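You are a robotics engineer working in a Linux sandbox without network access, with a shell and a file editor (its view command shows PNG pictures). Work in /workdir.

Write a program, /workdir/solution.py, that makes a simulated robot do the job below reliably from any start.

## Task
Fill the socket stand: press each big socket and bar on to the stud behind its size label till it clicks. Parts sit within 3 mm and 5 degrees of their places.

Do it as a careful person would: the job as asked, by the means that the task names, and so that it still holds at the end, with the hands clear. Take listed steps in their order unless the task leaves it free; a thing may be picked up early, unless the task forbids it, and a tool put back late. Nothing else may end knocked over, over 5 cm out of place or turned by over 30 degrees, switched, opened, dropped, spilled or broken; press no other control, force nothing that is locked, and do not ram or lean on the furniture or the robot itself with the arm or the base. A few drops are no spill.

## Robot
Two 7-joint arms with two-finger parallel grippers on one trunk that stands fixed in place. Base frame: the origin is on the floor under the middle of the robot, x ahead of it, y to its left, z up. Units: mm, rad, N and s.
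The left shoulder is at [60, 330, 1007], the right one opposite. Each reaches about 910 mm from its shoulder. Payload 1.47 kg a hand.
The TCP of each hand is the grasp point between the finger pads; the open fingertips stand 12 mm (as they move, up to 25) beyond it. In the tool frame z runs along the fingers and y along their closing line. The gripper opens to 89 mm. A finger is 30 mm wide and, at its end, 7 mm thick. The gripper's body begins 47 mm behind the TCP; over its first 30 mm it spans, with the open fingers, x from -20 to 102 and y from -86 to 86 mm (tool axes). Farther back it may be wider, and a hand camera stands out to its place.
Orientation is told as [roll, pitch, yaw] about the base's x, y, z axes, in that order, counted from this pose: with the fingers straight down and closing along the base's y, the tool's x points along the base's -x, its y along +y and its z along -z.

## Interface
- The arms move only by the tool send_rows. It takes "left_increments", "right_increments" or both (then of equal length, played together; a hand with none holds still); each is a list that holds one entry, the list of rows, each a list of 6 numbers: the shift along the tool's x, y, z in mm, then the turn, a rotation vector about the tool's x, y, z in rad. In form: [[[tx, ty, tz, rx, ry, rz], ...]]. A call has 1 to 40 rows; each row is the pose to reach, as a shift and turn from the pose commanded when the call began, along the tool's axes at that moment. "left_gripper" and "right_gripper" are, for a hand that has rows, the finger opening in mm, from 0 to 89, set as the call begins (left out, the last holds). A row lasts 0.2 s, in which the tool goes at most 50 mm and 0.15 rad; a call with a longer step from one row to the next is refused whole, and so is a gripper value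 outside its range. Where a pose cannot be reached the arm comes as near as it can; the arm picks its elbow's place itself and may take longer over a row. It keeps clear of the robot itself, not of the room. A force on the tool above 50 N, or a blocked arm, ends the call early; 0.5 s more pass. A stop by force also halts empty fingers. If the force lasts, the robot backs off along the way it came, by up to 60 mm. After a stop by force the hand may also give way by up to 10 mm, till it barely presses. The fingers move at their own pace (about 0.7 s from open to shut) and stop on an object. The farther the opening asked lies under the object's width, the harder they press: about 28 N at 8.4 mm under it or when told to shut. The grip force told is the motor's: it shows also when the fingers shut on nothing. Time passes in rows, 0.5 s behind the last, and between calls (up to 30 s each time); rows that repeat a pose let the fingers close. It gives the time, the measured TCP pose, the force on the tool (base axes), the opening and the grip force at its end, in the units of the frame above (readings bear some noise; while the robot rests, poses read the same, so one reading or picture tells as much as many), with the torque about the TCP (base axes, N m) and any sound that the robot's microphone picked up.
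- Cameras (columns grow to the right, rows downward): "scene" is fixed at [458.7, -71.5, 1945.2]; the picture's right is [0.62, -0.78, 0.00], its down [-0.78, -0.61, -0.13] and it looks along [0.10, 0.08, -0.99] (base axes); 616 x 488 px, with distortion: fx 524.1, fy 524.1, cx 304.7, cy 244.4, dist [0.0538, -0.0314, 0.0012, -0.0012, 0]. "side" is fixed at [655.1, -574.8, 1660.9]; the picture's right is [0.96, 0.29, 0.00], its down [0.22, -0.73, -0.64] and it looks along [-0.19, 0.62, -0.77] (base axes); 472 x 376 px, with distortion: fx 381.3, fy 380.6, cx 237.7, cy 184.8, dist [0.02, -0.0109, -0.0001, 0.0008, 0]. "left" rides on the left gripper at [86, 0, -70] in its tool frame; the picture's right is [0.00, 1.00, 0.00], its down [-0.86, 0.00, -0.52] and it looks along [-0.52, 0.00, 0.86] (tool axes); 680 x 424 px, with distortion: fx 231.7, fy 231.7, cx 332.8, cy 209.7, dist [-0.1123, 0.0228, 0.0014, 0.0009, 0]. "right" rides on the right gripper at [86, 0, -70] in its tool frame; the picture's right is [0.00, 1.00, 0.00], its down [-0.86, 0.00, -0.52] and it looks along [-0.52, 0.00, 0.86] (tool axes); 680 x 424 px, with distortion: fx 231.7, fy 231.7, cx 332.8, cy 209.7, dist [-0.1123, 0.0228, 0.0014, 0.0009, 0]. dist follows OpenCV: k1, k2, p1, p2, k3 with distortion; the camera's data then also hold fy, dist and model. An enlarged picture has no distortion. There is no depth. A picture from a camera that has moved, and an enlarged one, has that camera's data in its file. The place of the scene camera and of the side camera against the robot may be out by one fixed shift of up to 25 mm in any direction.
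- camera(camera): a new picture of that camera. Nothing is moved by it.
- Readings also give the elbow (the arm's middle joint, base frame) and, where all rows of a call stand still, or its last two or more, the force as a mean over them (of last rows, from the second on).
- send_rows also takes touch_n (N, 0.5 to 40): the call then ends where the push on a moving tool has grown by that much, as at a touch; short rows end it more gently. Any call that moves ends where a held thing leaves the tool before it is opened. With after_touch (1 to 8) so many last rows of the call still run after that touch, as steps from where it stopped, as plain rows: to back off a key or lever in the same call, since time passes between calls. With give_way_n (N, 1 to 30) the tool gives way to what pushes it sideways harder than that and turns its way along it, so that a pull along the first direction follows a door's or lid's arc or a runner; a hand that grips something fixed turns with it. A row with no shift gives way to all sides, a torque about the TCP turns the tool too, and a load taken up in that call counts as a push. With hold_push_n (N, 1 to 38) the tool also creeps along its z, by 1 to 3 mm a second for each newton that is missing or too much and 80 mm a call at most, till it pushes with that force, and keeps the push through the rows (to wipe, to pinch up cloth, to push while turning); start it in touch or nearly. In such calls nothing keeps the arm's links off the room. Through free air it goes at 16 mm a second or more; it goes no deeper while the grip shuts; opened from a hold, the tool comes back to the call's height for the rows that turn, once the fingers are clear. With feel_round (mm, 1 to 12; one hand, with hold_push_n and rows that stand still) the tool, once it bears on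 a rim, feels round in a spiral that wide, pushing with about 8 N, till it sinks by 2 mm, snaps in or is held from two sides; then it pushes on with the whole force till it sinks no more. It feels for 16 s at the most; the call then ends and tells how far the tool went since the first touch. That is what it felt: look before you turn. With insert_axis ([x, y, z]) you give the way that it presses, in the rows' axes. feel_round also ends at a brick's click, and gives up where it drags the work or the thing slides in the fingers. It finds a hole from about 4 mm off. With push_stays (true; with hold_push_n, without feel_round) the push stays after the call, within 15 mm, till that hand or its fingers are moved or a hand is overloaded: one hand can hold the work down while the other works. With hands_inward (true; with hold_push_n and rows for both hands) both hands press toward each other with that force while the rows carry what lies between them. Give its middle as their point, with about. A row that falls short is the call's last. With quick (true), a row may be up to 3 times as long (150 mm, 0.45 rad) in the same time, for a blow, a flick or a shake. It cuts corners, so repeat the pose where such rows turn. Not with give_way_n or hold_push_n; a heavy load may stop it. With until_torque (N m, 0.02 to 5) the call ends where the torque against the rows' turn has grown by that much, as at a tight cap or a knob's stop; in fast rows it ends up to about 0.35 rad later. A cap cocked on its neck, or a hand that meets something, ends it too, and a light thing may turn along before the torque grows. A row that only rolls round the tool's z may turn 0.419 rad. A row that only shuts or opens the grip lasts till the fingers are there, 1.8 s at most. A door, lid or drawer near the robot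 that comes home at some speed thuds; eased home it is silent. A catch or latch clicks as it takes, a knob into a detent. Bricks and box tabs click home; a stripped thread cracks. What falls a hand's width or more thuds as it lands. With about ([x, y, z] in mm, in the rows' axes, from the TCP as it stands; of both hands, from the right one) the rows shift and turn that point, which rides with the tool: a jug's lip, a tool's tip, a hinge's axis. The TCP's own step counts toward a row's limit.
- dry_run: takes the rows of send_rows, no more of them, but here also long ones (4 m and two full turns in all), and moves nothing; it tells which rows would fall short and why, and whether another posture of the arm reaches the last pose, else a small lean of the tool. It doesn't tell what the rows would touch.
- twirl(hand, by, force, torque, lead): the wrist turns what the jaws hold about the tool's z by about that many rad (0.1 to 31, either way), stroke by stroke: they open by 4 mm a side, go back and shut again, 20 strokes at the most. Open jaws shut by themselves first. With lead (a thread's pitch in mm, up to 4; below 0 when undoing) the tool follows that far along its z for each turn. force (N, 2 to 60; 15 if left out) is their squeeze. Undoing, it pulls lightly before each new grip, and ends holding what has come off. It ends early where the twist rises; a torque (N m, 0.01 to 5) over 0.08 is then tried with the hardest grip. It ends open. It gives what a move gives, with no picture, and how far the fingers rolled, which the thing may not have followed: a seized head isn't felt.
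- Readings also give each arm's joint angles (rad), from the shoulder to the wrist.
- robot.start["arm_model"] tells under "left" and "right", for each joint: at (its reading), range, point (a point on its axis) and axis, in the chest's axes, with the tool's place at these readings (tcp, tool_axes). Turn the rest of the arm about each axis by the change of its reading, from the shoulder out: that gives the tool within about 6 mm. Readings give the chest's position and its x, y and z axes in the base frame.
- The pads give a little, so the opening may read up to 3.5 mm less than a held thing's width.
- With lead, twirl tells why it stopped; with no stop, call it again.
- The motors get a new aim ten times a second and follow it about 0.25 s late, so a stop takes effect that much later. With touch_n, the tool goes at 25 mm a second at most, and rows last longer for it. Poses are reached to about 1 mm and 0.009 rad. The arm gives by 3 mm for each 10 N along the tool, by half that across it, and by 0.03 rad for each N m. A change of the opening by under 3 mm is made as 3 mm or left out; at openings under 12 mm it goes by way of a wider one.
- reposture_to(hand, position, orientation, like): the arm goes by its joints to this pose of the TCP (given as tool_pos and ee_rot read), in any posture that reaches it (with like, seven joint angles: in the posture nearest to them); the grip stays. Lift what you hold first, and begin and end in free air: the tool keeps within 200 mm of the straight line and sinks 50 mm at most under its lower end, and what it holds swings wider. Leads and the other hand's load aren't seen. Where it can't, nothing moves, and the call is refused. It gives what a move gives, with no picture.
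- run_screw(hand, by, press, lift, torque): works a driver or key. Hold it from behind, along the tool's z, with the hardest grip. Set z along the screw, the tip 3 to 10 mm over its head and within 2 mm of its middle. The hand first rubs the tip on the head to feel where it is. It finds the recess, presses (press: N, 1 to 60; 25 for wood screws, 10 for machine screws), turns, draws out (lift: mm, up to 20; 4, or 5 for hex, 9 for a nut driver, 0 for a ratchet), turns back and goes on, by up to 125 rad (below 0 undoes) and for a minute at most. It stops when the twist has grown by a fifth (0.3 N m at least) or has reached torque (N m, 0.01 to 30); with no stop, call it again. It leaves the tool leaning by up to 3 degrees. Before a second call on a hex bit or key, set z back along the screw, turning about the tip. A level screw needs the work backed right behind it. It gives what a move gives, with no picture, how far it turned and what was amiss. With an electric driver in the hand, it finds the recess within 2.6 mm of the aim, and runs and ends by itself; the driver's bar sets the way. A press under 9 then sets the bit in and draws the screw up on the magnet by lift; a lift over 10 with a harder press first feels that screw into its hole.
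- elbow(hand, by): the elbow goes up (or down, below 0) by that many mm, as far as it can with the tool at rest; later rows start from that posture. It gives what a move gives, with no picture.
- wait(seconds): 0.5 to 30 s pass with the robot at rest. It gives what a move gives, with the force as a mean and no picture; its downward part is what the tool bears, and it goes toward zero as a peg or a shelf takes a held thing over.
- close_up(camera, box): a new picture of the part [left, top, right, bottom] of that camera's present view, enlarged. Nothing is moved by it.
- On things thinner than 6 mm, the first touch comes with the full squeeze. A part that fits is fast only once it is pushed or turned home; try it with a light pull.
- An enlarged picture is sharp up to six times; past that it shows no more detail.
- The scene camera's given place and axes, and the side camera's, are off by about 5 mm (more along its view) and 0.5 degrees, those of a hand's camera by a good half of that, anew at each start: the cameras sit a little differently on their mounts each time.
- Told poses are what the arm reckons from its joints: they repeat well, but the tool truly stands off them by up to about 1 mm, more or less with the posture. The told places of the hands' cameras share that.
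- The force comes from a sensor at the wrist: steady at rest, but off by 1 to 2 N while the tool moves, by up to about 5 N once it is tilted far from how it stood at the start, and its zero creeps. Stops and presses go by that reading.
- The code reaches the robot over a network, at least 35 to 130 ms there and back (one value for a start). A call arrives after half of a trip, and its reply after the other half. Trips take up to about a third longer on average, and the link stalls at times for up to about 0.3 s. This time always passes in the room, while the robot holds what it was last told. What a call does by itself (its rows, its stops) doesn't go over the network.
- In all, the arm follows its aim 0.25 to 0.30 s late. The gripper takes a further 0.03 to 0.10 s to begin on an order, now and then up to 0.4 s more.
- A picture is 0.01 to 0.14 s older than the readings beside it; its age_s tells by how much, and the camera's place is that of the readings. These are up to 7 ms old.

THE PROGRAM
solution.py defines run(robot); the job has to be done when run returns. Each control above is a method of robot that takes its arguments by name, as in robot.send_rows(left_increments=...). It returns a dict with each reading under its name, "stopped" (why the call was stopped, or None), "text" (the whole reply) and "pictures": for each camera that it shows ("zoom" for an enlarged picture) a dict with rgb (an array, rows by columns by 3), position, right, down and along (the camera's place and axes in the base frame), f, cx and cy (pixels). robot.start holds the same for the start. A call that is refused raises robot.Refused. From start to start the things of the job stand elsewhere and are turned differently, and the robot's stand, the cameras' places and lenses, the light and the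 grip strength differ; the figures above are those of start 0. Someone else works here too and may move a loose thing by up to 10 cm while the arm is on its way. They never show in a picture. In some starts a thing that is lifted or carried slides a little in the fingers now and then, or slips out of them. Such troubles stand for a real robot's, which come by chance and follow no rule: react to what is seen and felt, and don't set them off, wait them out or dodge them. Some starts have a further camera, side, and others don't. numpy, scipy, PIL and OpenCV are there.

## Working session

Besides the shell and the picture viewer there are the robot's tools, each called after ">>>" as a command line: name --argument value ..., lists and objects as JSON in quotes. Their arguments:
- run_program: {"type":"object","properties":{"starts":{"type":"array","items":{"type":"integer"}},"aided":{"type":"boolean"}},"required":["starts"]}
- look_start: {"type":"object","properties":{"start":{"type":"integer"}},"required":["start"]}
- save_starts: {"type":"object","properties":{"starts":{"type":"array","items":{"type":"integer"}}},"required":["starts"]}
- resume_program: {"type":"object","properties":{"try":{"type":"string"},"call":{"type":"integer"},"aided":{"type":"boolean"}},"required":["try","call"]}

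Start 0 reads:
clock: 0.0
left_tool_pos: [374.6, 113.6, 1205.0]
left_ee_rot: [0.0, 0.0, 0.0]
left_contact_force: [0.0, 0.0, 0.0]
left_wrist_torque: [0.0, 0.0, 0.0]
left_finger_gap: 88.7
left_gripper_force: 0.0
left_joint angles: [0.82, -0.225, -0.176, 1.58, -0.04, 1.782, -2.501]
left_elbow: [57.0, 347.1, 1304.0]
right_tool_pos: [337.3, -198.5, 1185.1]
right_ee_rot: [0.0, 0.0, -0.001]
right_contact_force: [0.0, 0.0, 0.0]
right_wrist_torque: [0.0, 0.0, 0.0]
right_finger_gap: 88.7
right_gripper_force: 0.1
right_joint angles: [1.171, -0.569, -0.442, 1.855, -0.239, 1.805, -2.405]
right_elbow: [35.1, -446.9, 1279.0]
chest position: [0.1, 0.1, 1006.8]
chest axes: [[1.0, -0.0002, 0.0], [0.0002, 1.0, 0.0], [0.0, 0.0, 1.0]]
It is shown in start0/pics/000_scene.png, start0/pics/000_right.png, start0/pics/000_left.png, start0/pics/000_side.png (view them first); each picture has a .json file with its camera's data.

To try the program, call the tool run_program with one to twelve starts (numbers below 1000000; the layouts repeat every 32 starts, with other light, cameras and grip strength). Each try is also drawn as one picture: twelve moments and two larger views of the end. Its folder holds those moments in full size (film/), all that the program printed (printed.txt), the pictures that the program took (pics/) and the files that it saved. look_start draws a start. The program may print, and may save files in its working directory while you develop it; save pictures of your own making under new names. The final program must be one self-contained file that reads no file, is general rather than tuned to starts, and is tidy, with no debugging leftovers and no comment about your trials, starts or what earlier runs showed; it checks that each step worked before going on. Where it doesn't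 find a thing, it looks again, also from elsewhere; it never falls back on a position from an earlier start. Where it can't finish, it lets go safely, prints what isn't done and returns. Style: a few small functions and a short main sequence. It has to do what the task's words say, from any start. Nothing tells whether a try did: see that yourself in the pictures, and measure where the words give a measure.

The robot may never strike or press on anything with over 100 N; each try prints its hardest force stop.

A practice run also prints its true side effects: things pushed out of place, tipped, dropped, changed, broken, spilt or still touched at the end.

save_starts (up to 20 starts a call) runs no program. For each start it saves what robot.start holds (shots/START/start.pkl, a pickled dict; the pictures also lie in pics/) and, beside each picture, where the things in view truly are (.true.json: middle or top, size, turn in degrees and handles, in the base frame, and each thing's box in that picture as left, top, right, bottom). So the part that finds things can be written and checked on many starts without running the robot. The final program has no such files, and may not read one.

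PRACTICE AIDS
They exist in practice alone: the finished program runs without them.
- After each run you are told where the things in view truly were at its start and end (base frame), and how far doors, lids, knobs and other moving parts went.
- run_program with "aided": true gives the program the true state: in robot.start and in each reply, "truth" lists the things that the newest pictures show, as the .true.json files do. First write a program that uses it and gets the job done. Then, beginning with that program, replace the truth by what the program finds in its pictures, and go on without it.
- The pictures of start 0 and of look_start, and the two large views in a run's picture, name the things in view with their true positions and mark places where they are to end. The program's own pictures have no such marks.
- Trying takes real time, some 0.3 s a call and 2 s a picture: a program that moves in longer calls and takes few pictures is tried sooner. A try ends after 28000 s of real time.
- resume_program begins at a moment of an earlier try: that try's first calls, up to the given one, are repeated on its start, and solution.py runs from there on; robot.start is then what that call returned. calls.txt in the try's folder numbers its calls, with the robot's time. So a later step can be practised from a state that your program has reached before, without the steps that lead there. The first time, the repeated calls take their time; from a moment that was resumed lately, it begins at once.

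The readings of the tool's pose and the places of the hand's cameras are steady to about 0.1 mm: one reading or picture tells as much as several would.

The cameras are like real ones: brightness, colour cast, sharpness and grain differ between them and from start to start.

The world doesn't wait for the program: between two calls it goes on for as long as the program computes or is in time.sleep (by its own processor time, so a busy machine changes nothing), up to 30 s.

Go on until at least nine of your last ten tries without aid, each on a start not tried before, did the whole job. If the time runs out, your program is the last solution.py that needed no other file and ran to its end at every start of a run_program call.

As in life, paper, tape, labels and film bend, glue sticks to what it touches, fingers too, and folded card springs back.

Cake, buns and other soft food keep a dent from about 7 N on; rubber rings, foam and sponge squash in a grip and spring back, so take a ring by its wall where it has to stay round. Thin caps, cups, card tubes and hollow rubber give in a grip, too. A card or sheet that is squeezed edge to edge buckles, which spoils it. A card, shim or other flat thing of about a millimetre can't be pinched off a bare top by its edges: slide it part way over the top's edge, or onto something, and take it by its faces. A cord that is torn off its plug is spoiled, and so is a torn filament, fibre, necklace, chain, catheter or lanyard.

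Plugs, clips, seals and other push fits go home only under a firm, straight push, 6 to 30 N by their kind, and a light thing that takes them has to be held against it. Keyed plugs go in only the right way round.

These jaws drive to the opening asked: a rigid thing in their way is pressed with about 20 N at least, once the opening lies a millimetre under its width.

```bash
cd /workdir; ls -laR . | head -50; for f in start0/pics/*.json; do echo $f; cat $f; echo; done; nproc; free -g; python3 -V; pip list 2>/dev/null
```

```text
.:
total 16
drwxr-xr-x  4 agent agent 4096 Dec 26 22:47 .
drwxr-xr-x 22 root  root  4096 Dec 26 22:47 ..
drwxr-xr-x  2 agent agent 4096 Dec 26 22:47 pics
drwxr-xr-x  3 agent agent 4096 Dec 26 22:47 start0

./pics:
total 8
drwxr-xr-x 2 agent agent 4096 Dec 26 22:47 .
drwxr-xr-x 4 agent agent 4096 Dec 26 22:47 ..

./start0:
total 12
drwxr-xr-x 3 agent agent 4096 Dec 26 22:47 .
drwxr-xr-x 4 agent agent 4096 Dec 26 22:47 ..
drwxr-xr-x 2 agent agent 4096 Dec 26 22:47 pics

./start0/pics:
total 1464
drwxr-xr-x 2 agent agent   4096 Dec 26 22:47 .
drwxr-xr-x 3 agent agent   4096 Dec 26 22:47 ..
-rw-r--r-- 1 agent agent    269 Jan  1  1970 000_left.json
-rw-r--r-- 1 agent agent 359058 Jan  1  1970 000_left.png
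-rw-r--r-- 1 agent agent    272 Jan  1  1970 000_right.json
-rw-r--r-- 1 agent agent 394991 Jan  1  1970 000_right.png
-rw-r--r-- 1 agent agent    273 Jan  1  1970 000_scene.json
-rw-r--r-- 1 agent agent 436025 Jan  1  1970 000_scene.png
-rw-r--r-- 1 agent agent    272 Jan  1  1970 000_side.json
-rw-r--r-- 1 agent agent 274619 Jan  1  1970 000_side.png
start0/pics/000_left.json
{"position": [287.8, 114.8, 1274.4], "right": [-0.0005, 1.0, 0.0002], "down": [0.8554, 0.0003, 0.518], "along": [0.518, 0.0004, -0.8554], "f": 231.7, "cx": 332.8, "cy": 209.7, "fy": 231.7, "dist": [-0.1123, 0.0228, 0.0014, 0.0009, 0], "model": "radial", "age_s": 0.103}
start0/pics/000_right.json
{"position": [252.1, -198.3, 1256.2], "right": [0.0006, 1.0, 0.0012], "down": [0.8557, -0.0012, 0.5175], "along": [0.5175, 0.0007, -0.8557], "f": 231.7, "cx": 332.8, "cy": 209.7, "fy": 231.7, "dist": [-0.1123, 0.0228, 0.0014, 0.0009, 0], "model": "radial", "age_s": 0.105}
start0/pics/000_scene.json
{"position": [458.7, -71.5, 1945.2], "right": [0.62, -0.7846, 0.0], "down": [-0.7783, -0.6149, -0.1272], "along": [0.0998, 0.0788, -0.9919], "f": 524.1, "cx": 304.7, "cy": 244.4, "fy": 524.1, "dist": [0.0538, -0.0314, 0.0012, -0.0012, 0], "model": "radial", "age_s": 0.098}
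start0/pics/000_side.json
{"position": [655.1, -574.8, 1660.9], "right": [0.957, 0.2901, 0.0], "down": [0.2221, -0.7328, -0.6432], "along": [-0.1866, 0.6155, -0.7657], "f": 381.3, "cx": 237.7, "cy": 184.8, "fy": 380.6, "dist": [0.02, -0.0109, -0.0001, 0.0008, 0], "model": "radial", "age_s": 0.102}
2
               total        used        free      shared  buff/cache   available
Mem:               3           0           3           0           0           3
Swap:              0           0           0
Python 3.13.15
```

View /workdir/start0/pics/000_scene.png

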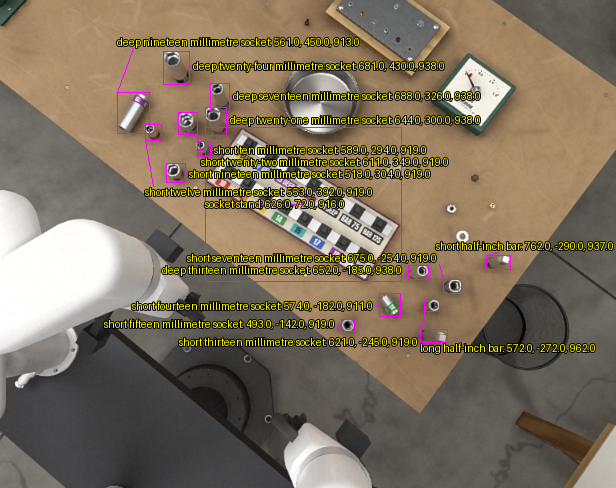

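View /workdir/start0/pics/000_right.png

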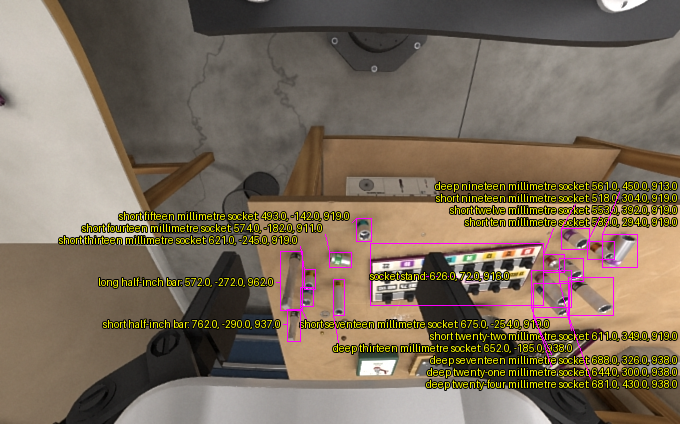

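View /workdir/start0/pics/000_left.png

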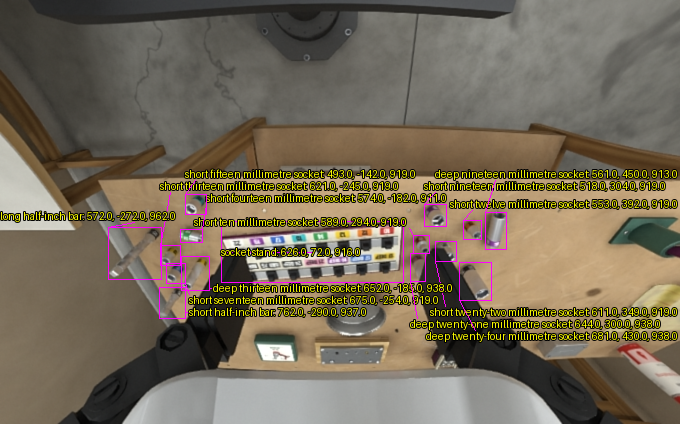

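View /workdir/start0/pics/000_side.png

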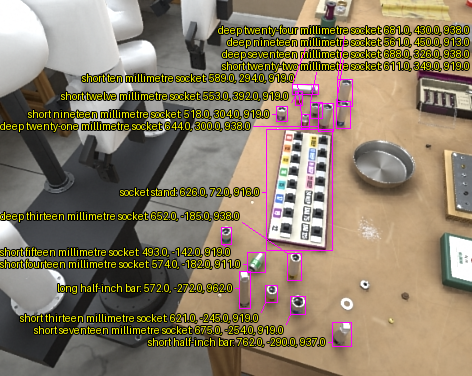

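>>> save_starts --starts '[0,1,2,3,4,5,6,7,8,9,10,11,12,13,14,15]'

```text
shots/0: start.pkl, pics/000_scene.true.json, pics/000_right.true.json, pics/000_left.true.json, pics/000_side.true.json
shots/1: start.pkl, pics/000_scene.true.json, pics/000_right.true.json, pics/000_left.true.json, pics/000_side.true.json
shots/2: start.pkl, pics/000_scene.true.json, pics/000_right.true.json, pics/000_left.true.json, pics/000_side.true.json
shots/3: start.pkl, pics/000_scene.true.json, pics/000_right.true.json, pics/000_left.true.json, pics/000_side.true.json
shots/4: start.pkl, pics/000_scene.true.json, pics/000_right.true.json, pics/000_left.true.json, pics/000_side.true.json
shots/5: start.pkl, pics/000_scene.true.json, pics/000_right.true.json, pics/000_left.true.json, pics/000_side.true.json
shots/6: start.pkl, pics/000_scene.true.json, pics/000_right.true.json, pics/000_left.true.json, pics/000_side.true.json
shots/7: start.pkl, pics/000_scene.true.json, pics/000_right.true.json, pics/000_left.true.json, pics/000_side.true.json
shots/8: start.pkl, pics/000_scene.true.json, pics/000_right.true.json, pics/000_left.true.json, pics/000_side.true.json
shots/9: start.pkl, pics/000_scene.true.json, pics/000_right.true.json, pics/000_left.true.json, pics/000_side.true.json
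shots/10: start.pkl, pics/000_scene.true.json, pics/000_right.true.json, pics/000_left.true.json, pics/000_side.true.json
shots/11: start.pkl, pics/000_scene.true.json, pics/000_right.true.json, pics/000_left.true.json, pics/000_side.true.json
shots/12: start.pkl, pics/000_scene.true.json, pics/000_right.true.json, pics/000_left.true.json, pics/000_side.true.json
shots/13: start.pkl, pics/000_scene.true.json, pics/000_right.true.json, pics/000_left.true.json, pics/000_side.true.json
shots/14: start.pkl, pics/000_scene.true.json, pics/000_right.true.json, pics/000_left.true.json, pics/000_side.true.json
shots/15: start.pkl, pics/000_scene.true.json, pics/000_right.true.json, pics/000_left.true.json, pics/000_side.true.json
```

>>> save_starts --starts '[16,17,18,19,20,21,22,23,24,25,26,27,28,29,30,31]'

```text
shots/16: start.pkl, pics/000_scene.true.json, pics/000_right.true.json, pics/000_left.true.json, pics/000_side.true.json
shots/17: start.pkl, pics/000_scene.true.json, pics/000_right.true.json, pics/000_left.true.json, pics/000_side.true.json
shots/18: start.pkl, pics/000_scene.true.json, pics/000_right.true.json, pics/000_left.true.json, pics/000_side.true.json
shots/19: start.pkl, pics/000_scene.true.json, pics/000_right.true.json, pics/000_left.true.json, pics/000_side.true.json
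shots/20: start.pkl, pics/000_scene.true.json, pics/000_right.true.json, pics/000_left.true.json, pics/000_side.true.json
shots/21: start.pkl, pics/000_scene.true.json, pics/000_right.true.json, pics/000_left.true.json, pics/000_side.true.json
shots/22: start.pkl, pics/000_scene.true.json, pics/000_right.true.json, pics/000_left.true.json, pics/000_side.true.json
shots/23: start.pkl, pics/000_scene.true.json, pics/000_right.true.json, pics/000_left.true.json, pics/000_side.true.json
shots/24: start.pkl, pics/000_scene.true.json, pics/000_right.true.json, pics/000_left.true.json, pics/000_side.true.json
shots/25: start.pkl, pics/000_scene.true.json, pics/000_right.true.json, pics/000_left.true.json, pics/000_side.true.json
shots/26: start.pkl, pics/000_scene.true.json, pics/000_right.true.json, pics/000_left.true.json, pics/000_side.true.json
shots/27: start.pkl, pics/000_scene.true.json, pics/000_right.true.json, pics/000_left.true.json, pics/000_side.true.json
shots/28: start.pkl, pics/000_scene.true.json, pics/000_right.true.json, pics/000_left.true.json, pics/000_side.true.json
shots/29: start.pkl, pics/000_scene.true.json, pics/000_right.true.json, pics/000_left.true.json, pics/000_side.true.json
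shots/30: start.pkl, pics/000_scene.true.json, pics/000_right.true.json, pics/000_left.true.json, pics/000_side.true.json
shots/31: start.pkl, pics/000_scene.true.json, pics/000_right.true.json, pics/000_left.true.json, pics/000_side.true.json
```

```bash
cd /workdir; ls shots/0/pics; cat shots/0/pics/000_scene.true.json; python3 -c "
import pickle
d=pickle.load(open('shots/0/start.pkl','rb'))
for k,v in d.items():
    if k=='pictures':
        for c,p in v.items(): print(c,{a:(b if a!='rgb' else b.shape) for a,b in p.items()})
    else: print(k,v)
"; python3 -c "import cv2,scipy,numpy,PIL;print(cv2.__version__,scipy.__version__,numpy.__version__,PIL.__version__)"; python3 -c "import matplotlib" ; python3 -c "import torch"; python3 -c "import sklearn"; which gcc g++ cc; fc-list | head
```

```text
000_left.json
000_left.png
000_left.true.json
000_right.json
000_right.png
000_right.true.json
000_scene.json
000_scene.png
000_scene.true.json
000_side.json
000_side.png
000_side.true.json
{"time_s": 0.0, "things": [{"name": "socket stand", "centre": [626.0, 72.0, 916.0], "size": [372.0, 132.0, 33.0], "yaw": -84.0, "tilt": 0, "foot_top_z": [900.0, 933.0], "box": [205, 127, 401, 281]}, {"name": "short ten millimetre socket", "centre": [589.0, 294.0, 919.0], "size": [22.0, 22.0, 38.0], "yaw": -76.0, "tilt": 0, "foot_top_z": [900.0, 938.0], "box": [197, 141, 210, 156]}, {"name": "short twelve millimetre socket", "centre": [553.0, 392.0, 919.0], "size": [22.0, 22.0, 38.0], "yaw": -72.0, "tilt": 0, "foot_top_z": [900.0, 938.0], "box": [145, 124, 161, 140]}, {"name": "short thirteen millimetre socket", "centre": [621.0, -245.0, 919.0], "size": [22.0, 22.0, 38.0], "yaw": -71.0, "tilt": 0, "foot_top_z": [900.0, 938.0], "box": [424, 299, 439, 311]}, {"name": "short fourteen millimetre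 socket", "centre": [574.0, -182.0, 911.0], "size": [22.0, 22.0, 38.0], "yaw": 74.0, "tilt": 90, "foot_top_z": [900.0, 922.0], "box": [379, 293, 400, 316]}, {"name": "short fifteen millimetre socket", "centre": [493.0, -142.0, 919.0], "size": [22.0, 22.0, 38.0], "yaw": -128.0, "tilt": 0, "foot_top_z": [900.0, 938.0], "box": [341, 319, 354, 331]}, {"name": "short seventeen millimetre socket", "centre": [675.0, -254.0, 919.0], "size": [24.0, 24.0, 38.0], "yaw": -133.0, "tilt": 0, "foot_top_z": [900.0, 938.0], "box": [443, 279, 461, 293]}, {"name": "short nineteen millimetre socket", "centre": [518.0, 304.0, 919.0], "size": [26.0, 26.0, 38.0], "yaw": -95.0, "tilt": 0, "foot_top_z": [900.0, 938.0], "box": [166, 163, 185, 182]}, {"name": "short twenty-two millimetre socket", "centre": [611.0, 349.0, 919.0], "size": [30.0, 30.0, 38.0], "yaw": -86.0, "tilt": 0, "foot_top_z": [900.0, 938.0], "box": [178, 112, 197, 134]}, {"name": "deep thirteen millimetre socket", "centre": [652.0, -185.0, 938.0], "size": [22.0, 22.0, 77.0], "yaw": -87.0, "tilt": 0, "foot_top_z": [900.0, 977.0], "box": [408, 265, 428, 279]}, {"name": "deep seventeen millimetre socket", "centre": [688.0, 326.0, 938.0], "size": [24.0, 24.0, 77.0], "yaw": -91.0, "tilt": 0, "foot_top_z": [900.0, 977.0], "box": [210, 83, 229, 111]}, {"name": "deep nineteen millimetre socket", "centre": [561.0, 450.0, 913.0], "size": [26.0, 26.0, 77.0], "yaw": -49.0, "tilt": 90, "foot_top_z": [900.0, 927.0], "box": [117, 92, 149, 133]}, {"name": "deep twenty-one millimetre socket", "centre": [644.0, 300.0, 938.0], "size": [28.0, 28.0, 77.0], "yaw": -84.0, "tilt": 0, "foot_top_z": [900.0, 977.0], "box": [205, 107, 226, 135]}, {"name": "deep twenty-four millimetre socket", "centre": [681.0, 430.0, 938.0], "size": [32.0, 32.0, 77.0], "yaw":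 -94.0, "tilt": 0, "foot_top_z": [900.0, 977.0], "box": [163, 51, 189, 84]}, {"name": "short half-inch bar", "centre": [762.0, -290.0, 937.0], "size": [22.0, 22.0, 75.0], "yaw": -75.0, "tilt": 0, "foot_top_z": [900.0, 975.0], "box": [486, 255, 510, 269]}, {"name": "long half-inch bar", "centre": [572.0, -272.0, 962.0], "size": [22.0, 22.0, 125.0], "yaw": -64.0, "tilt": 0, "foot_top_z": [900.0, 1025.0], "box": [420, 329, 447, 342]}]}stopped None
text clock: 0.0
left_tool_pos: [374.6, 113.6, 1205.0]
left_ee_rot: [0.0, 0.0, 0.0]
left_contact_force: [0.0, 0.0, 0.0]
left_wrist_torque: [0.0, 0.0, 0.0]
left_finger_gap: 88.7
left_gripper_force: 0.0
left_joint angles: [0.82, -0.225, -0.176, 1.58, -0.04, 1.782, -2.501]
left_elbow: [57.0, 347.1, 1304.0]
right_tool_pos: [337.3, -198.5, 1185.1]
right_ee_rot: [0.0, 0.0, -0.001]
right_contact_force: [0.0, 0.0, 0.0]
right_wrist_torque: [0.0, 0.0, 0.0]
right_finger_gap: 88.7
right_gripper_force: 0.1
right_joint angles: [1.171, -0.569, -0.442, 1.855, -0.239, 1.805, -2.405]
right_elbow: [35.1, -446.9, 1279.0]
chest position: [0.1, 0.1, 1006.8]
chest axes: [[1.0, -0.0002, 0.0], [0.0002, 1.0, 0.0], [0.0, 0.0, 1.0]]
clock 0.0
left_tool_pos [374.6, 113.6, 1205.0]
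left_ee_rot [0.0, 0.0, 0.0]
left_contact_force [0.0, 0.0, 0.0]
left_wrist_torque [0.0, 0.0, 0.0]
left_finger_gap 88.7
left_gripper_force 0.0
left_joint angles [0.82, -0.225, -0.176, 1.58, -0.04, 1.782, -2.501]
left_elbow [57.0, 347.1, 1304.0]
right_tool_pos [337.3, -198.5, 1185.1]
right_ee_rot [0.0, 0.0, -0.001]
right_contact_force [0.0, 0.0, 0.0]
right_wrist_torque [0.0, 0.0, 0.0]
right_finger_gap 88.7
right_gripper_force 0.1
right_joint angles [1.171, -0.569, -0.442, 1.855, -0.239, 1.805, -2.405]
right_elbow [35.1, -446.9, 1279.0]
chest position [0.1, 0.1, 1006.8]
chest axes [[1.0, -0.0002, 0.0], [0.0002, 1.0, 0.0], [0.0, 0.0, 1.0]]
scene {'position': array([ 458.7,  -71.5, 1945.2]), 'right': array([ 0.62  , -0.7846,  0.    ]), 'down': array([-0.7783, -0.6149, -0.1272]), 'along': array([ 0.0998,  0.0788, -0.9919]), 'f': 524.1, 'cx': 304.7, 'cy': 244.4, 'fy': 524.1, 'dist': array([ 0.0538, -0.0314,  0.0012, -0.0012,  0.    ]), 'model': 'radial', 'age_s': 0.098, 'rgb': (488, 616, 3)}
right {'position': array([ 252.1, -198.3, 1256.2]), 'right': array([6.0e-04, 1.0e+00, 1.2e-03]), 'down': array([ 0.8557, -0.0012,  0.5175]), 'along': array([ 5.175e-01,  7.000e-04, -8.557e-01]), 'f': 231.7, 'cx': 332.8, 'cy': 209.7, 'fy': 231.7, 'dist': array([-0.1123,  0.0228,  0.0014,  0.0009,  0.    ]), 'model': 'radial', 'age_s': 0.105, 'rgb': (424, 680, 3)}
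left {'position': array([ 287.8,  114.8, 1274.4]), 'right': array([-5.e-04,  1.e+00,  2.e-04]), 'down': array([8.554e-01, 3.000e-04, 5.180e-01]), 'along': array([ 5.180e-01,  4.000e-04, -8.554e-01]), 'f': 231.7, 'cx': 332.8, 'cy': 209.7, 'fy': 231.7, 'dist': array([-0.1123,  0.0228,  0.0014,  0.0009,  0.    ]), 'model': 'radial', 'age_s': 0.103, 'rgb': (424, 680, 3)}
side {'position': array([ 655.1, -574.8, 1660.9]), 'right': array([0.957 , 0.2901, 0.    ]), 'down': array([ 0.2221, -0.7328, -0.6432]), 'along': array([-0.1866,  0.6155, -0.7657]), 'f': 381.3, 'cx': 237.7, 'cy': 184.8, 'fy': 380.6, 'dist': array([ 0.02  , -0.0109, -0.0001,  0.0008,  0.    ]), 'model': 'radial', 'age_s': 0.102, 'rgb': (376, 472, 3)}
arm_model {'left': {'at': [0.821, -0.22427, -0.17575, 1.58005, -0.03962, 1.78216, -2.50071], 'range': [[-3.05433, 3.05433], [-2.02458, 2.05949], [-3.05433, 3.05433], [-0.05236, 3.15905], [-3.05433, 3.05433], [-1.65806, 3.10669], [-3.05433, 3.05433]], 'point': [[60.0, 330.0, 0.0], [60.0, 330.0, 0.0], [15.6, 377.7, 285.7], [56.6, 347.1, 297.2], [313.8, 159.0, 444.8], [313.8, 159.0, 444.8], [374.7, 113.5, 347.8]], 'axis': [[0.0, 0.0, -1.0], [0.7318, 0.6815, 0.0], [0.1516, -0.1628, -0.975], [0.6043, 0.7958, -0.0389], [-0.7835, 0.5848, -0.21], [0.5981, 0.8014, -0.0001], [-0.0001, 0.0003, 1.0]], 'slides': [False, False, False, False, False, False, False], 'tcp': [374.8, 113.5, 198.0], 'tool_axes': [[-1.0, 0.0003, -0.0001], [0.0003, 1.0, -0.0003], [0.0001, -0.0003, -1.0]]}, 'right': {'at': [1.17042, -0.56968, -0.44157, 1.85528, -0.23841, 1.80484, -2.40506], 'range': [[-3.05433, 3.05433], [-2.02458, 2.05949], [-3.05433, 3.05433], [-0.05236, 3.15905], [-3.05433, 3.05433], [-1.65806, 3.10669], [-3.05433, 3.05433]], 'point': [[60.0, -330.0, 0.0], [60.0, -330.0, 0.0], [-1.6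, -475.5, 246.7], [34.6, -447.5, 272.3], [281.2, -249.4, 424.9], [281.2, -249.4, 424.9], [337.5, -198.3, 327.9]], 'axis': [[0.0, 0.0, 1.0], [-0.9209, 0.3898, 0.0], [-0.2102, -0.4967, 0.8421], [-0.6923, 0.6838, 0.2305], [0.7216, 0.6524, 0.2317], [-0.6708, 0.7417, 0.0008], [-0.0007, 0.0005, -1.0]], 'slides': [False, False, False, False, False, False, False], 'tcp': [337.4, -198.3, 178.1], 'tool_axes': [[-1.0, 0.0012, 0.0007], [0.0012, 1.0, 0.0005], [-0.0007, 0.0005, -1.0]]}}
4.12.0 1.16.1 2.3.5 12.3.0Traceback (most recent call last):
  File "<string>", line 1, in <module>
    import matplotlib
ModuleNotFoundError: No module named 'matplotlib'
Traceback (most recent call last):
  File "<string>", line 1, in <module>
    import torch
ModuleNotFoundError: No module named 'torch'
Traceback (most recent call last):
  File "<string>", line 1, in <module>
    import sklearn
ModuleNotFoundError: No module named 'sklearn'
which: no gcc in (/usr/local/sbin:/usr/local/bin:/usr/sbin:/usr/bin:/sbin:/bin)
which: no g++ in (/usr/local/sbin:/usr/local/bin:/usr/sbin:/usr/bin:/sbin:/bin)
which: no cc in (/usr/local/sbin:/usr/local/bin:/usr/sbin:/usr/bin:/sbin:/bin)
bash: fc-list: command not found
```

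```bash
cd /workdir; mkdir -p dev tmp; cat > dev/summ.py <<'E'
import json,glob,pickle
for s in range(32):
    T={}
    for f in glob.glob(f'shots/{s}/pics/*.true.json'):
        for t in json.load(open(f))['things']: T[t['name']]=t
    d=pickle.load(open(f'shots/{s}/start.pkl','rb'))
    st=T['socket stand']
    print(s,list(d['pictures']),'stand',st['centre'],st['size'],st['yaw'],st['foot_top_z'],'n',len(T)-1, 'L',d['left_tool_pos'],'R',d['right_tool_pos'],d['chest position'])
    print('    ',' | '.join(f"{n.replace(' millimetre socket','')} {t['centre'][0]:.0f},{t['centre'][1]:.0f} d{t['size'][0]:.0f}{' LIE' if t['tilt']==90 else '' if t['tilt']==0 else ' T%d'%t['tilt']}" for n,t in T.items() if n!='socket stand'))
E
python3 dev/summ.py
```

```text
0 ['scene', 'right', 'left', 'side'] stand [626.0, 72.0, 916.0] [372.0, 132.0, 33.0] -84.0 [900.0, 933.0] n 15 L [374.6, 113.6, 1205.0] R [337.3, -198.5, 1185.1] [0.1, 0.1, 1006.8]
     short ten 589,294 d22 | short twelve 553,392 d22 | short thirteen 621,-245 d22 | short fourteen 574,-182 d22 LIE | short fifteen 493,-142 d22 | short seventeen 675,-254 d24 | short nineteen 518,304 d26 | short twenty-two 611,349 d30 | deep thirteen 652,-185 d22 | deep seventeen 688,326 d24 | deep nineteen 561,450 d26 LIE | deep twenty-one 644,300 d28 | deep twenty-four 681,430 d32 | short half-inch bar 762,-290 d22 | long half-inch bar 572,-272 d22
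1 ['scene', 'right', 'left', 'side'] stand [537.0, 173.0, 916.0] [372.0, 132.0, 33.0] -89.0 [900.0, 933.0] n 15 L [345.7, 183.8, 1157.5] R [360.9, -152.0, 1201.7] [0.1, -0.0, 1006.9]
     short ten 648,427 d22 | short twelve 505,457 d22 | short thirteen 490,-120 d22 | short fourteen 587,-50 d22 | short fifteen 526,-54 d22 LIE | short seventeen 523,-174 d24 LIE | short nineteen 491,408 d26 | short twenty-two 659,337 d30 | deep thirteen 634,-74 d22 | deep seventeen 645,482 d24 | deep nineteen 562,514 d26 | deep twenty-one 684,281 d28 | deep twenty-four 691,525 d32 | short half-inch bar 700,-91 d22 | long half-inch bar 698,20 d22
2 ['scene', 'right', 'left', 'side'] stand [569.0, 73.0, 916.0] [372.0, 132.0, 33.0] -99.0 [900.0, 933.0] n 15 L [367.0, 588.2, 1163.0] R [345.9, -183.8, 1207.5] [0.0, 0.1, 1007.0]
     short ten 600,301 d22 LIE | short twelve 561,427 d22 LIE | short thirteen 495,-257 d22 LIE | short fourteen 632,-175 d22 | short fifteen 512,-153 d22 | short seventeen 598,-221 d24 | short nineteen 506,319 d26 | short twenty-two 579,365 d30 | deep thirteen 722,-62 d22 | deep seventeen 673,375 d24 | deep nineteen 623,427 d26 | deep twenty-one 655,309 d28 | deep twenty-four 694,432 d32 | short half-inch bar 681,-251 d22 T94 | long half-inch bar 741,-137 d22
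3 ['scene', 'right', 'left', 'side'] stand [582.0, 24.0, 916.0] [372.0, 132.0, 33.0] -97.0 [900.0, 933.0] n 15 L [376.0, 109.0, 1222.4] R [311.8, -238.4, 1221.5] [-0.1, -0.0, 1007.1]
     short ten 570,274 d22 | short twelve 540,318 d22 | short thirteen 501,-338 d22 LIE | short fourteen 586,-217 d22 LIE | short fifteen 494,-202 d22 | short seventeen 598,-303 d24 | short nineteen 497,260 d26 | short twenty-two 592,340 d30 | deep thirteen 740,-126 d22 | deep seventeen 676,337 d24 | deep nineteen 495,383 d26 | deep twenty-one 700,274 d28 | deep twenty-four 681,384 d32 | short half-inch bar 672,-304 d22 | long half-inch bar 721,-296 d22
4 ['scene', 'right', 'left', 'side'] stand [555.0, 130.0, 916.0] [372.0, 132.0, 33.0] -90.0 [900.0, 933.0] n 15 L [341.2, 614.7, 1159.6] R [375.8, -110.5, 1160.9] [0.2, 0.1, 1007.0]
     short ten 663,286 d22 | short twelve 483,424 d22 | short thirteen 513,-177 d22 | short fourteen 599,-97 d22 | short fifteen 493,-113 d22 | short seventeen 569,-194 d24 | short nineteen 513,359 d26 | short twenty-two 568,397 d30 LIE | deep thirteen 776,-10 d22 | deep seventeen 647,417 d24 LIE | deep nineteen 541,471 d26 | deep twenty-one 690,369 d28 | deep twenty-four 680,483 d32 | short half-inch bar 643,-190 d22 T94 | long half-inch bar 697,-70 d22
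5 ['scene', 'right', 'left', 'side'] stand [562.0, 18.0, 916.0] [372.0, 132.0, 33.0] -89.0 [900.0, 933.0] n 15 L [313.8, 65.5, 1246.2] R [304.1, -245.7, 1191.7] [0.0, 0.2, 1006.9]
     short ten 568,264 d22 | short twelve 533,312 d22 | short thirteen 574,-292 d22 | short fourteen 558,-231 d22 LIE | short fifteen 490,-221 d22 | short seventeen 625,-262 d24 | short nineteen 489,246 d26 LIE | short twenty-two 619,319 d30 | deep thirteen 697,-200 d22 | deep seventeen 647,256 d24 | deep nineteen 581,400 d26 LIE | deep twenty-one 669,135 d28 | deep twenty-four 681,410 d32 | short half-inch bar 698,-327 d22 T94 | long half-inch bar 714,-255 d22
6 ['scene', 'right', 'left', 'side'] stand [634.0, 176.0, 916.0] [372.0, 132.0, 33.0] -89.0 [900.0, 933.0] n 15 L [344.0, 187.6, 1241.7] R [363.5, -144.9, 1242.3] [0.2, 0.2, 1007.2]
     short ten 507,377 d22 | short twelve 525,500 d22 | short thirteen 634,-84 d22 | short fourteen 575,-103 d22 LIE | short fifteen 502,-30 d22 | short seventeen 539,-165 d24 | short nineteen 513,323 d26 LIE | short twenty-two 601,481 d30 | deep thirteen 751,-58 d22 | deep seventeen 689,462 d24 | deep nineteen 542,551 d26 | deep twenty-one 656,397 d28 | deep twenty-four 655,510 d32 | short half-inch bar 694,-109 d22 | long half-inch bar 702,-60 d22
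7 ['scene', 'right', 'left', 'side'] stand [531.0, 126.0, 916.0] [372.0, 132.0, 33.0] -93.0 [900.0, 933.0] n 15 L [350.4, 175.2, 1189.2] R [357.0, -160.3, 1217.8] [0.1, -0.0, 1007.0]
     short ten 544,360 d22 | short twelve 467,406 d22 | short thirteen 472,-198 d22 | short fourteen 545,-100 d22 LIE | short fifteen 439,-113 d22 | short seventeen 519,-155 d24 | short nineteen 448,355 d26 | short twenty-two 511,404 d30 | deep thirteen 717,-64 d22 | deep seventeen 617,410 d24 LIE | deep nineteen 535,472 d26 | deep twenty-one 618,355 d28 | deep twenty-four 651,492 d32 | short half-inch bar 640,-181 d22 T94 | long half-inch bar 659,-78 d22
8 ['scene', 'right', 'left', 'side'] stand [497.0, 23.0, 916.0] [372.0, 132.0, 33.0] -82.0 [900.0, 933.0] n 15 L [374.1, 115.4, 1188.3] R [327.4, -215.1, 1154.3] [-0.0, -0.1, 1006.9]
     short ten 531,263 d22 | short twelve 456,317 d22 LIE | short thirteen 439,-268 d22 | short fourteen 500,-207 d22 | short fifteen 416,-207 d22 | short seventeen 530,-270 d24 | short nineteen 384,287 d26 | short twenty-two 504,314 d30 LIE | deep thirteen 578,-212 d22 | deep seventeen 567,305 d24 | deep nineteen 427,422 d26 LIE | deep twenty-one 588,254 d28 | deep twenty-four 568,365 d32 | short half-inch bar 546,-328 d22 T94 | long half-inch bar 646,-139 d22
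9 ['scene', 'right', 'left', 'side'] stand [630.0, 66.0, 916.0] [372.0, 132.0, 33.0] -85.0 [900.0, 933.0] n 15 L [362.3, 148.3, 1189.5] R [325.0, -216.9, 1194.6] [0.2, 0.0, 1007.0]
     short ten 492,252 d22 LIE | short twelve 525,363 d22 | short thirteen 512,-267 d22 | short fourteen 506,-63 d22 | short fifteen 504,-173 d22 | short seventeen 568,-210 d24 LIE | short nineteen 493,307 d26 | short twenty-two 595,370 d30 | deep thirteen 703,-167 d22 | deep seventeen 651,347 d24 | deep nineteen 615,463 d26 | deep twenty-one 674,293 d28 | deep twenty-four 520,429 d32 | short half-inch bar 624,-278 d22 T94 | long half-inch bar 722,-243 d22
10 ['scene', 'right', 'left', 'side'] stand [534.0, -25.0, 916.0] [372.0, 132.0, 33.0] 82.0 [900.0, 933.0] n 15 L [316.2, 50.0, 1243.7] R [322.1, -222.7, 1232.6] [0.1, -0.0, 1007.2]
     short ten 542,197 d22 | short twelve 440,305 d22 | short thirteen 466,-337 d22 | short fourteen 515,-279 d22 | short fifteen 455,-267 d22 | short seventeen 517,-344 d24 | short nineteen 468,203 d26 | short twenty-two 522,246 d30 | deep thirteen 592,-290 d22 LIE | deep seventeen 600,271 d24 | deep nineteen 499,320 d26 | deep twenty-one 647,226 d28 | deep twenty-four 595,337 d32 | short half-inch bar 589,-358 d22 | long half-inch bar 672,-237 d22
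11 ['scene', 'right', 'left', 'side'] stand [605.0, 13.0, 916.0] [372.0, 132.0, 33.0] -94.0 [900.0, 933.0] n 15 L [370.8, 127.3, 1160.7] R [324.0, -220.6, 1234.4] [-0.1, -0.0, 1007.0]
     short ten 694,253 d22 | short twelve 502,343 d22 | short thirteen 493,-204 d22 | short fourteen 526,-250 d22 | short fifteen 580,-256 d22 | short seventeen 665,-215 d24 | short nineteen 522,256 d26 LIE | short twenty-two 588,312 d30 | deep thirteen 739,-126 d22 | deep seventeen 683,343 d24 | deep nineteen 498,406 d26 | deep twenty-one 637,238 d28 | deep twenty-four 627,387 d32 | short half-inch bar 692,-349 d22 | long half-inch bar 748,-185 d22
12 ['scene', 'right', 'left', 'side'] stand [633.0, 70.0, 916.0] [372.0, 132.0, 33.0] -90.0 [900.0, 933.0] n 15 L [372.7, 118.8, 1140.2] R [356.7, -160.9, 1213.3] [0.1, -0.2, 1007.0]
     short ten 626,294 d22 LIE | short twelve 534,377 d22 | short thirteen 628,-268 d22 | short fourteen 647,-142 d22 LIE | short fifteen 535,-123 d22 | short seventeen 633,-200 d24 | short nineteen 556,309 d26 LIE | short twenty-two 654,355 d30 | deep thirteen 807,-129 d22 | deep seventeen 682,302 d24 | deep nineteen 642,420 d26 | deep twenty-one 754,328 d28 | deep twenty-four 739,412 d32 | short half-inch bar 735,-206 d22 | long half-inch bar 681,-230 d22
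13 ['scene', 'right', 'left', 'side'] stand [587.0, 108.0, 916.0] [372.0, 132.0, 33.0] -90.0 [900.0, 933.0] n 15 L [346.9, 181.6, 1210.4] R [361.4, -151.2, 1152.8] [0.1, 0.1, 1007.1]
     short ten 603,342 d22 | short twelve 503,404 d22 | short thirteen 516,-157 d22 LIE | short fourteen 571,-128 d22 | short fifteen 487,-94 d22 | short seventeen 652,-199 d24 LIE | short nineteen 524,341 d26 | short twenty-two 575,436 d30 | deep thirteen 679,-147 d22 | deep seventeen 648,435 d24 | deep nineteen 511,452 d26 | deep twenty-one 672,341 d28 LIE | deep twenty-four 644,487 d32 | short half-inch bar 649,-260 d22 | long half-inch bar 744,-70 d22
14 ['scene', 'right', 'left', 'side'] stand [513.0, 112.0, 916.0] [372.0, 132.0, 33.0] -91.0 [900.0, 933.0] n 15 L [361.4, 150.3, 1234.9] R [349.1, -179.3, 1189.1] [0.1, -0.1, 1007.0]
     short ten 640,228 d22 LIE | short twelve 504,401 d22 LIE | short thirteen 464,-171 d22 | short fourteen 658,17 d22 | short fifteen 479,-114 d22 | short seventeen 619,-111 d24 | short nineteen 473,335 d26 LIE | short twenty-two 572,405 d30 | deep thirteen 680,-74 d22 | deep seventeen 560,461 d24 | deep nineteen 509,515 d26 | deep twenty-one 633,335 d28 LIE | deep twenty-four 633,476 d32 | short half-inch bar 733,-241 d22 T94 | long half-inch bar 618,-174 d22
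15 ['scene', 'right', 'left', 'side'] stand [602.0, 27.0, 916.0] [372.0, 132.0, 33.0] -93.0 [900.0, 933.0] n 15 L [381.8, 86.1, 1153.1] R [333.0, -206.1, 1200.2] [0.0, -0.1, 1007.0]
     short ten 494,208 d22 | short twelve 492,313 d22 LIE | short thirteen 489,-306 d22 | short fourteen 560,-199 d22 | short fifteen 506,-222 d22 | short seventeen 543,-326 d24 LIE | short nineteen 538,249 d26 | short twenty-two 559,309 d30 | deep thirteen 756,-176 d22 | deep seventeen 684,331 d24 | deep nineteen 531,378 d26 | deep twenty-one 665,254 d28 | deep twenty-four 624,361 d32 | short half-inch bar 649,-300 d22 | long half-inch bar 642,-261 d22
16 ['scene', 'right', 'left', 'side'] stand [494.0, -35.0, 916.0] [372.0, 132.0, 33.0] -88.0 [900.0, 933.0] n 15 L [388.9, 44.6, 1200.1] R [318.6, -227.7, 1170.3] [-0.0, -0.1, 1007.0]
     short ten 505,215 d22 | short twelve 384,205 d22 | short thirteen 444,-313 d22 LIE | short fourteen 494,-305 d22 | short fifteen 400,-256 d22 | short seventeen 602,-190 d24 | short nineteen 433,210 d26 LIE | short twenty-two 484,279 d30 | deep thirteen 552,-281 d22 | deep seventeen 581,253 d24 LIE | deep nineteen 446,350 d26 LIE | deep twenty-one 562,186 d28 | deep twenty-four 575,340 d32 | short half-inch bar 546,-378 d22 T94 | long half-inch bar 634,-263 d22
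17 ['scene', 'right', 'left', 'side'] stand [595.0, 119.0, 916.0] [372.0, 132.0, 33.0] 87.0 [900.0, 933.0] n 15 L [361.2, 149.9, 1205.3] R [355.1, -165.6, 1184.2] [-0.1, 0.1, 1007.2]
     short ten 567,375 d22 | short twelve 497,444 d22 | short thirteen 523,-188 d22 | short fourteen 480,-129 d22 | short fifteen 524,-116 d22 | short seventeen 653,-114 d24 | short nineteen 502,339 d26 | short twenty-two 567,435 d30 | deep thirteen 737,8 d22 | deep seventeen 664,411 d24 | deep nineteen 656,465 d26 | deep twenty-one 646,359 d28 | deep twenty-four 571,519 d32 LIE | short half-inch bar 628,-196 d22 T94 | long half-inch bar 767,-56 d22
18 ['scene', 'right', 'left', 'side'] stand [620.0, 19.0, 916.0] [372.0, 132.0, 33.0] -90.0 [900.0, 933.0] n 15 L [378.0, 101.6, 1227.5] R [306.9, -243.0, 1241.0] [-0.1, -0.1, 1007.0]
     short ten 582,260 d22 | short twelve 491,286 d22 | short thirteen 574,-313 d22 | short fourteen 622,-232 d22 | short fifteen 506,-144 d22 LIE | short seventeen 576,-267 d24 | short nineteen 524,236 d26 | short twenty-two 594,314 d30 LIE | deep thirteen 705,-206 d22 | deep seventeen 704,247 d24 | deep nineteen 614,365 d26 | deep twenty-one 645,238 d28 | deep twenty-four 681,364 d32 | short half-inch bar 657,-325 d22 T94 | long half-inch bar 725,-271 d22
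19 ['scene', 'right', 'left', 'side'] stand [500.0, 65.0, 916.0] [372.0, 132.0, 33.0] -89.0 [900.0, 933.0] n 15 L [359.0, 157.8, 1224.9] R [349.3, -177.1, 1209.9] [-0.2, 0.0, 1007.0]
     short ten 584,284 d22 LIE | short twelve 487,345 d22 | short thirteen 432,-209 d22 | short fourteen 546,-198 d22 | short fifteen 482,-161 d22 | short seventeen 639,-89 d24 | short nineteen 433,305 d26 | short twenty-two 550,367 d30 | deep thirteen 635,-160 d22 | deep seventeen 598,397 d24 | deep nineteen 483,457 d26 LIE | deep twenty-one 646,311 d28 | deep twenty-four 604,474 d32 LIE | short half-inch bar 543,-306 d22 | long half-inch bar 726,-129 d22
20 ['scene', 'right', 'left', 'side'] stand [597.0, 19.0, 916.0] [372.0, 132.0, 33.0] -91.0 [900.0, 933.0] n 15 L [313.7, 64.9, 1245.2] R [352.8, -170.2, 1193.9] [-0.1, -0.1, 1007.0]
     short ten 496,183 d22 | short twelve 479,303 d22 | short thirteen 481,-203 d22 | short fourteen 592,-209 d22 | short fifteen 582,-262 d22 LIE | short seventeen 639,-236 d24 | short nineteen 541,255 d26 | short twenty-two 580,332 d30 LIE | deep thirteen 767,-127 d22 | deep seventeen 704,339 d24 | deep nineteen 563,430 d26 LIE | deep twenty-one 667,262 d28 | deep twenty-four 694,390 d32 | short half-inch bar 529,-316 d22 | long half-inch bar 640,-284 d22
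21 ['scene', 'right', 'left', 'side'] stand [548.0, 8.0, 916.0] [372.0, 132.0, 33.0] -89.0 [900.0, 933.0] n 15 L [457.4, 67.7, 1147.4] R [334.6, -203.2, 1225.1] [-0.2, 0.1, 1006.9]
     short ten 549,238 d22 | short twelve 447,309 d22 | short thirteen 458,-267 d22 LIE | short fourteen 516,-250 d22 | short fifteen 444,-212 d22 LIE | short seventeen 596,-246 d24 LIE | short nineteen 445,226 d26 | short twenty-two 512,304 d30 | deep thirteen 658,-133 d22 | deep seventeen 608,317 d24 | deep nineteen 515,397 d26 LIE | deep twenty-one 612,254 d28 | deep twenty-four 618,370 d32 | short half-inch bar 657,-331 d22 T94 | long half-inch bar 551,-311 d22
22 ['scene', 'right', 'left', 'side'] stand [594.0, -34.0, 916.0] [372.0, 132.0, 33.0] -94.0 [900.0, 933.0] n 15 L [319.1, 28.8, 1178.8] R [311.8, -237.1, 1210.8] [-0.1, -0.1, 1007.1]
     short ten 486,119 d22 | short twelve 554,308 d22 | short thirteen 506,-349 d22 LIE | short fourteen 637,-263 d22 | short fifteen 483,-284 d22 | short seventeen 621,-366 d24 LIE | short nineteen 504,205 d26 | short twenty-two 587,249 d30 | deep thirteen 780,-153 d22 | deep seventeen 633,190 d24 | deep nineteen 624,345 d26 | deep twenty-one 688,209 d28 | deep twenty-four 704,292 d32 | short half-inch bar 684,-335 d22 T94 | long half-inch bar 723,-255 d22
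23 ['scene', 'right', 'left', 'side'] stand [555.0, 27.0, 916.0] [372.0, 132.0, 33.0] -94.0 [900.0, 933.0] n 15 L [368.7, 131.1, 1230.8] R [337.8, -197.7, 1139.6] [0.0, 0.2, 1007.1]
     short ten 437,194 d22 | short twelve 441,312 d22 | short thirteen 450,-272 d22 | short fourteen 638,-218 d22 | short fifteen 450,-205 d22 LIE | short seventeen 515,-291 d24 | short nineteen 443,245 d26 | short twenty-two 523,314 d30 | deep thirteen 692,-96 d22 LIE | deep seventeen 581,296 d24 | deep nineteen 507,363 d26 | deep twenty-one 640,264 d28 | deep twenty-four 622,359 d32 LIE | short half-inch bar 667,-338 d22 | long half-inch bar 606,-271 d22
24 ['scene', 'right', 'left', 'side'] stand [529.0, 66.0, 916.0] [372.0, 132.0, 33.0] -88.0 [900.0, 933.0] n 15 L [369.8, 129.6, 1143.9] R [439.0, -220.5, 1173.2] [0.0, 0.2, 1006.9]
     short ten 461,324 d22 | short twelve 413,296 d22 | short thirteen 392,-198 d22 | short fourteen 494,-159 d22 | short fifteen 409,-144 d22 LIE | short seventeen 475,-211 d24 | short nineteen 418,213 d26 | short twenty-two 488,380 d30 | deep thirteen 562,-160 d22 LIE | deep seventeen 540,389 d24 | deep nineteen 424,452 d26 LIE | deep twenty-one 572,314 d28 | deep twenty-four 575,461 d32 LIE | short half-inch bar 609,-280 d22 T94 | long half-inch bar 643,-147 d22
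25 ['scene', 'right', 'left', 'side'] stand [548.0, 25.0, 916.0] [372.0, 132.0, 33.0] -86.0 [900.0, 933.0] n 15 L [376.3, 106.3, 1176.1] R [330.9, -209.1, 1158.5] [-0.1, -0.0, 1007.1]
     short ten 533,295 d22 | short twelve 481,298 d22 LIE | short thirteen 446,-238 d22 | short fourteen 587,-242 d22 | short fifteen 505,-263 d22 | short seventeen 571,-312 d24 | short nineteen 461,246 d26 | short twenty-two 537,346 d30 | deep thirteen 697,-168 d22 | deep seventeen 614,327 d24 LIE | deep nineteen 509,420 d26 LIE | deep twenty-one 607,254 d28 | deep twenty-four 597,391 d32 | short half-inch bar 619,-294 d22 | long half-inch bar 671,-231 d22
26 ['scene', 'right', 'left', 'side'] stand [611.0, 68.0, 916.0] [372.0, 132.0, 33.0] -89.0 [900.0, 933.0] n 15 L [377.0, 105.9, 1232.0] R [349.6, -176.4, 1178.0] [-0.1, 0.0, 1006.9]
     short ten 564,318 d22 | short twelve 523,390 d22 | short thirteen 536,-203 d22 | short fourteen 617,-155 d22 | short fifteen 511,-135 d22 | short seventeen 636,-256 d24 | short nineteen 634,354 d26 | short twenty-two 568,376 d30 | deep thirteen 661,-194 d22 | deep seventeen 696,357 d24 | deep nineteen 594,456 d26 LIE | deep twenty-one 682,307 d28 LIE | deep twenty-four 679,411 d32 | short half-inch bar 586,-278 d22 | long half-inch bar 719,-247 d22
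27 ['scene', 'right', 'left', 'side'] stand [598.0, 126.0, 916.0] [372.0, 132.0, 33.0] -87.0 [900.0, 933.0] n 15 L [371.3, 124.1, 1214.6] R [371.6, -122.6, 1168.3] [-0.0, -0.0, 1007.0]
     short ten 616,359 d22 | short twelve 511,374 d22 LIE | short thirteen 522,-177 d22 | short fourteen 496,-116 d22 | short fifteen 491,-25 d22 | short seventeen 584,-176 d24 | short nineteen 483,308 d26 | short twenty-two 635,428 d30 | deep thirteen 656,-110 d22 LIE | deep seventeen 700,417 d24 | deep nineteen 519,476 d26 | deep twenty-one 680,363 d28 | deep twenty-four 642,505 d32 LIE | short half-inch bar 700,-203 d22 T94 | long half-inch bar 730,-68 d22
28 ['scene', 'right', 'left', 'side'] stand [536.0, -24.0, 916.0] [372.0, 132.0, 33.0] -83.0 [900.0, 933.0] n 15 L [457.8, 63.1, 1204.2] R [329.7, -212.0, 1226.4] [0.0, 0.1, 1007.0]
     short ten 523,240 d22 | short twelve 442,256 d22 LIE | short thirteen 445,-328 d22 | short fourteen 596,-258 d22 | short fifteen 480,-256 d22 | short seventeen 556,-314 d24 LIE | short nineteen 474,201 d26 | short twenty-two 497,308 d30 | deep thirteen 691,-207 d22 | deep seventeen 597,236 d24 LIE | deep nineteen 542,360 d26 | deep twenty-one 603,201 d28 | deep twenty-four 593,325 d32 | short half-inch bar 711,-391 d22 | long half-inch bar 671,-318 d22
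29 ['scene', 'right', 'left', 'side'] stand [521.0, 21.0, 916.0] [372.0, 132.0, 33.0] -83.0 [900.0, 933.0] n 15 L [460.1, 53.8, 1241.9] R [340.4, -194.4, 1176.7] [-0.0, -0.0, 1007.0]
     short ten 521,246 d22 | short twelve 588,292 d22 | short thirteen 463,-276 d22 LIE | short fourteen 532,-251 d22 | short fifteen 447,-202 d22 | short seventeen 550,-299 d24 | short nineteen 438,264 d26 | short twenty-two 534,323 d30 LIE | deep thirteen 641,-161 d22 | deep seventeen 636,274 d24 | deep nineteen 513,382 d26 | deep twenty-one 650,148 d28 | deep twenty-four 654,354 d32 | short half-inch bar 620,-279 d22 | long half-inch bar 666,-233 d22
30 ['scene', 'right', 'left', 'side'] stand [533.0, 20.0, 916.0] [372.0, 132.0, 33.0] -90.0 [900.0, 933.0] n 15 L [318.2, 39.2, 1215.9] R [324.4, -218.7, 1162.5] [0.2, -0.0, 1007.0]
     short ten 500,287 d22 | short twelve 453,258 d22 | short thirteen 453,-307 d22 LIE | short fourteen 643,-143 d22 | short fifteen 464,-219 d22 | short seventeen 565,-292 d24 | short nineteen 433,192 d26 | short twenty-two 526,343 d30 | deep thirteen 662,-214 d22 | deep seventeen 616,309 d24 | deep nineteen 434,365 d26 | deep twenty-one 594,250 d28 LIE | deep twenty-four 631,402 d32 LIE | short half-inch bar 631,-308 d22 | long half-inch bar 663,-256 d22
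31 ['scene', 'right', 'left', 'side'] stand [533.0, 170.0, 916.0] [372.0, 132.0, 33.0] -90.0 [900.0, 933.0] n 15 L [346.7, 181.7, 1195.7] R [370.6, -127.5, 1156.8] [0.0, 0.1, 1006.9]
     short ten 567,390 d22 | short twelve 468,457 d22 | short thirteen 555,-140 d22 | short fourteen 565,-91 d22 | short fifteen 477,-60 d22 LIE | short seventeen 648,-141 d24 | short nineteen 439,410 d26 | short twenty-two 564,455 d30 | deep thirteen 618,-53 d22 LIE | deep seventeen 630,455 d24 | deep nineteen 592,514 d26 | deep twenty-one 644,369 d28 LIE | deep twenty-four 649,517 d32 | short half-inch bar 553,-205 d22 | long half-inch bar 662,-38 d22
```

```bash
cd /workdir; python3 -c "
import cv2,pickle,numpy as np
for k in range(2):
    ims=[]
    for s in range(k*6,k*6+6):
        d=pickle.load(open(f'shots/{s}/start.pkl','rb'))
        ims.append(cv2.resize(d['pictures']['scene']['rgb'][:,:,::-1],(616,488)))
    cv2.imwrite(f'tmp/m{k}.png',np.vstack([np.hstack(ims[:3]),np.hstack(ims[3:])]))
"
```

```text
(no output)
```

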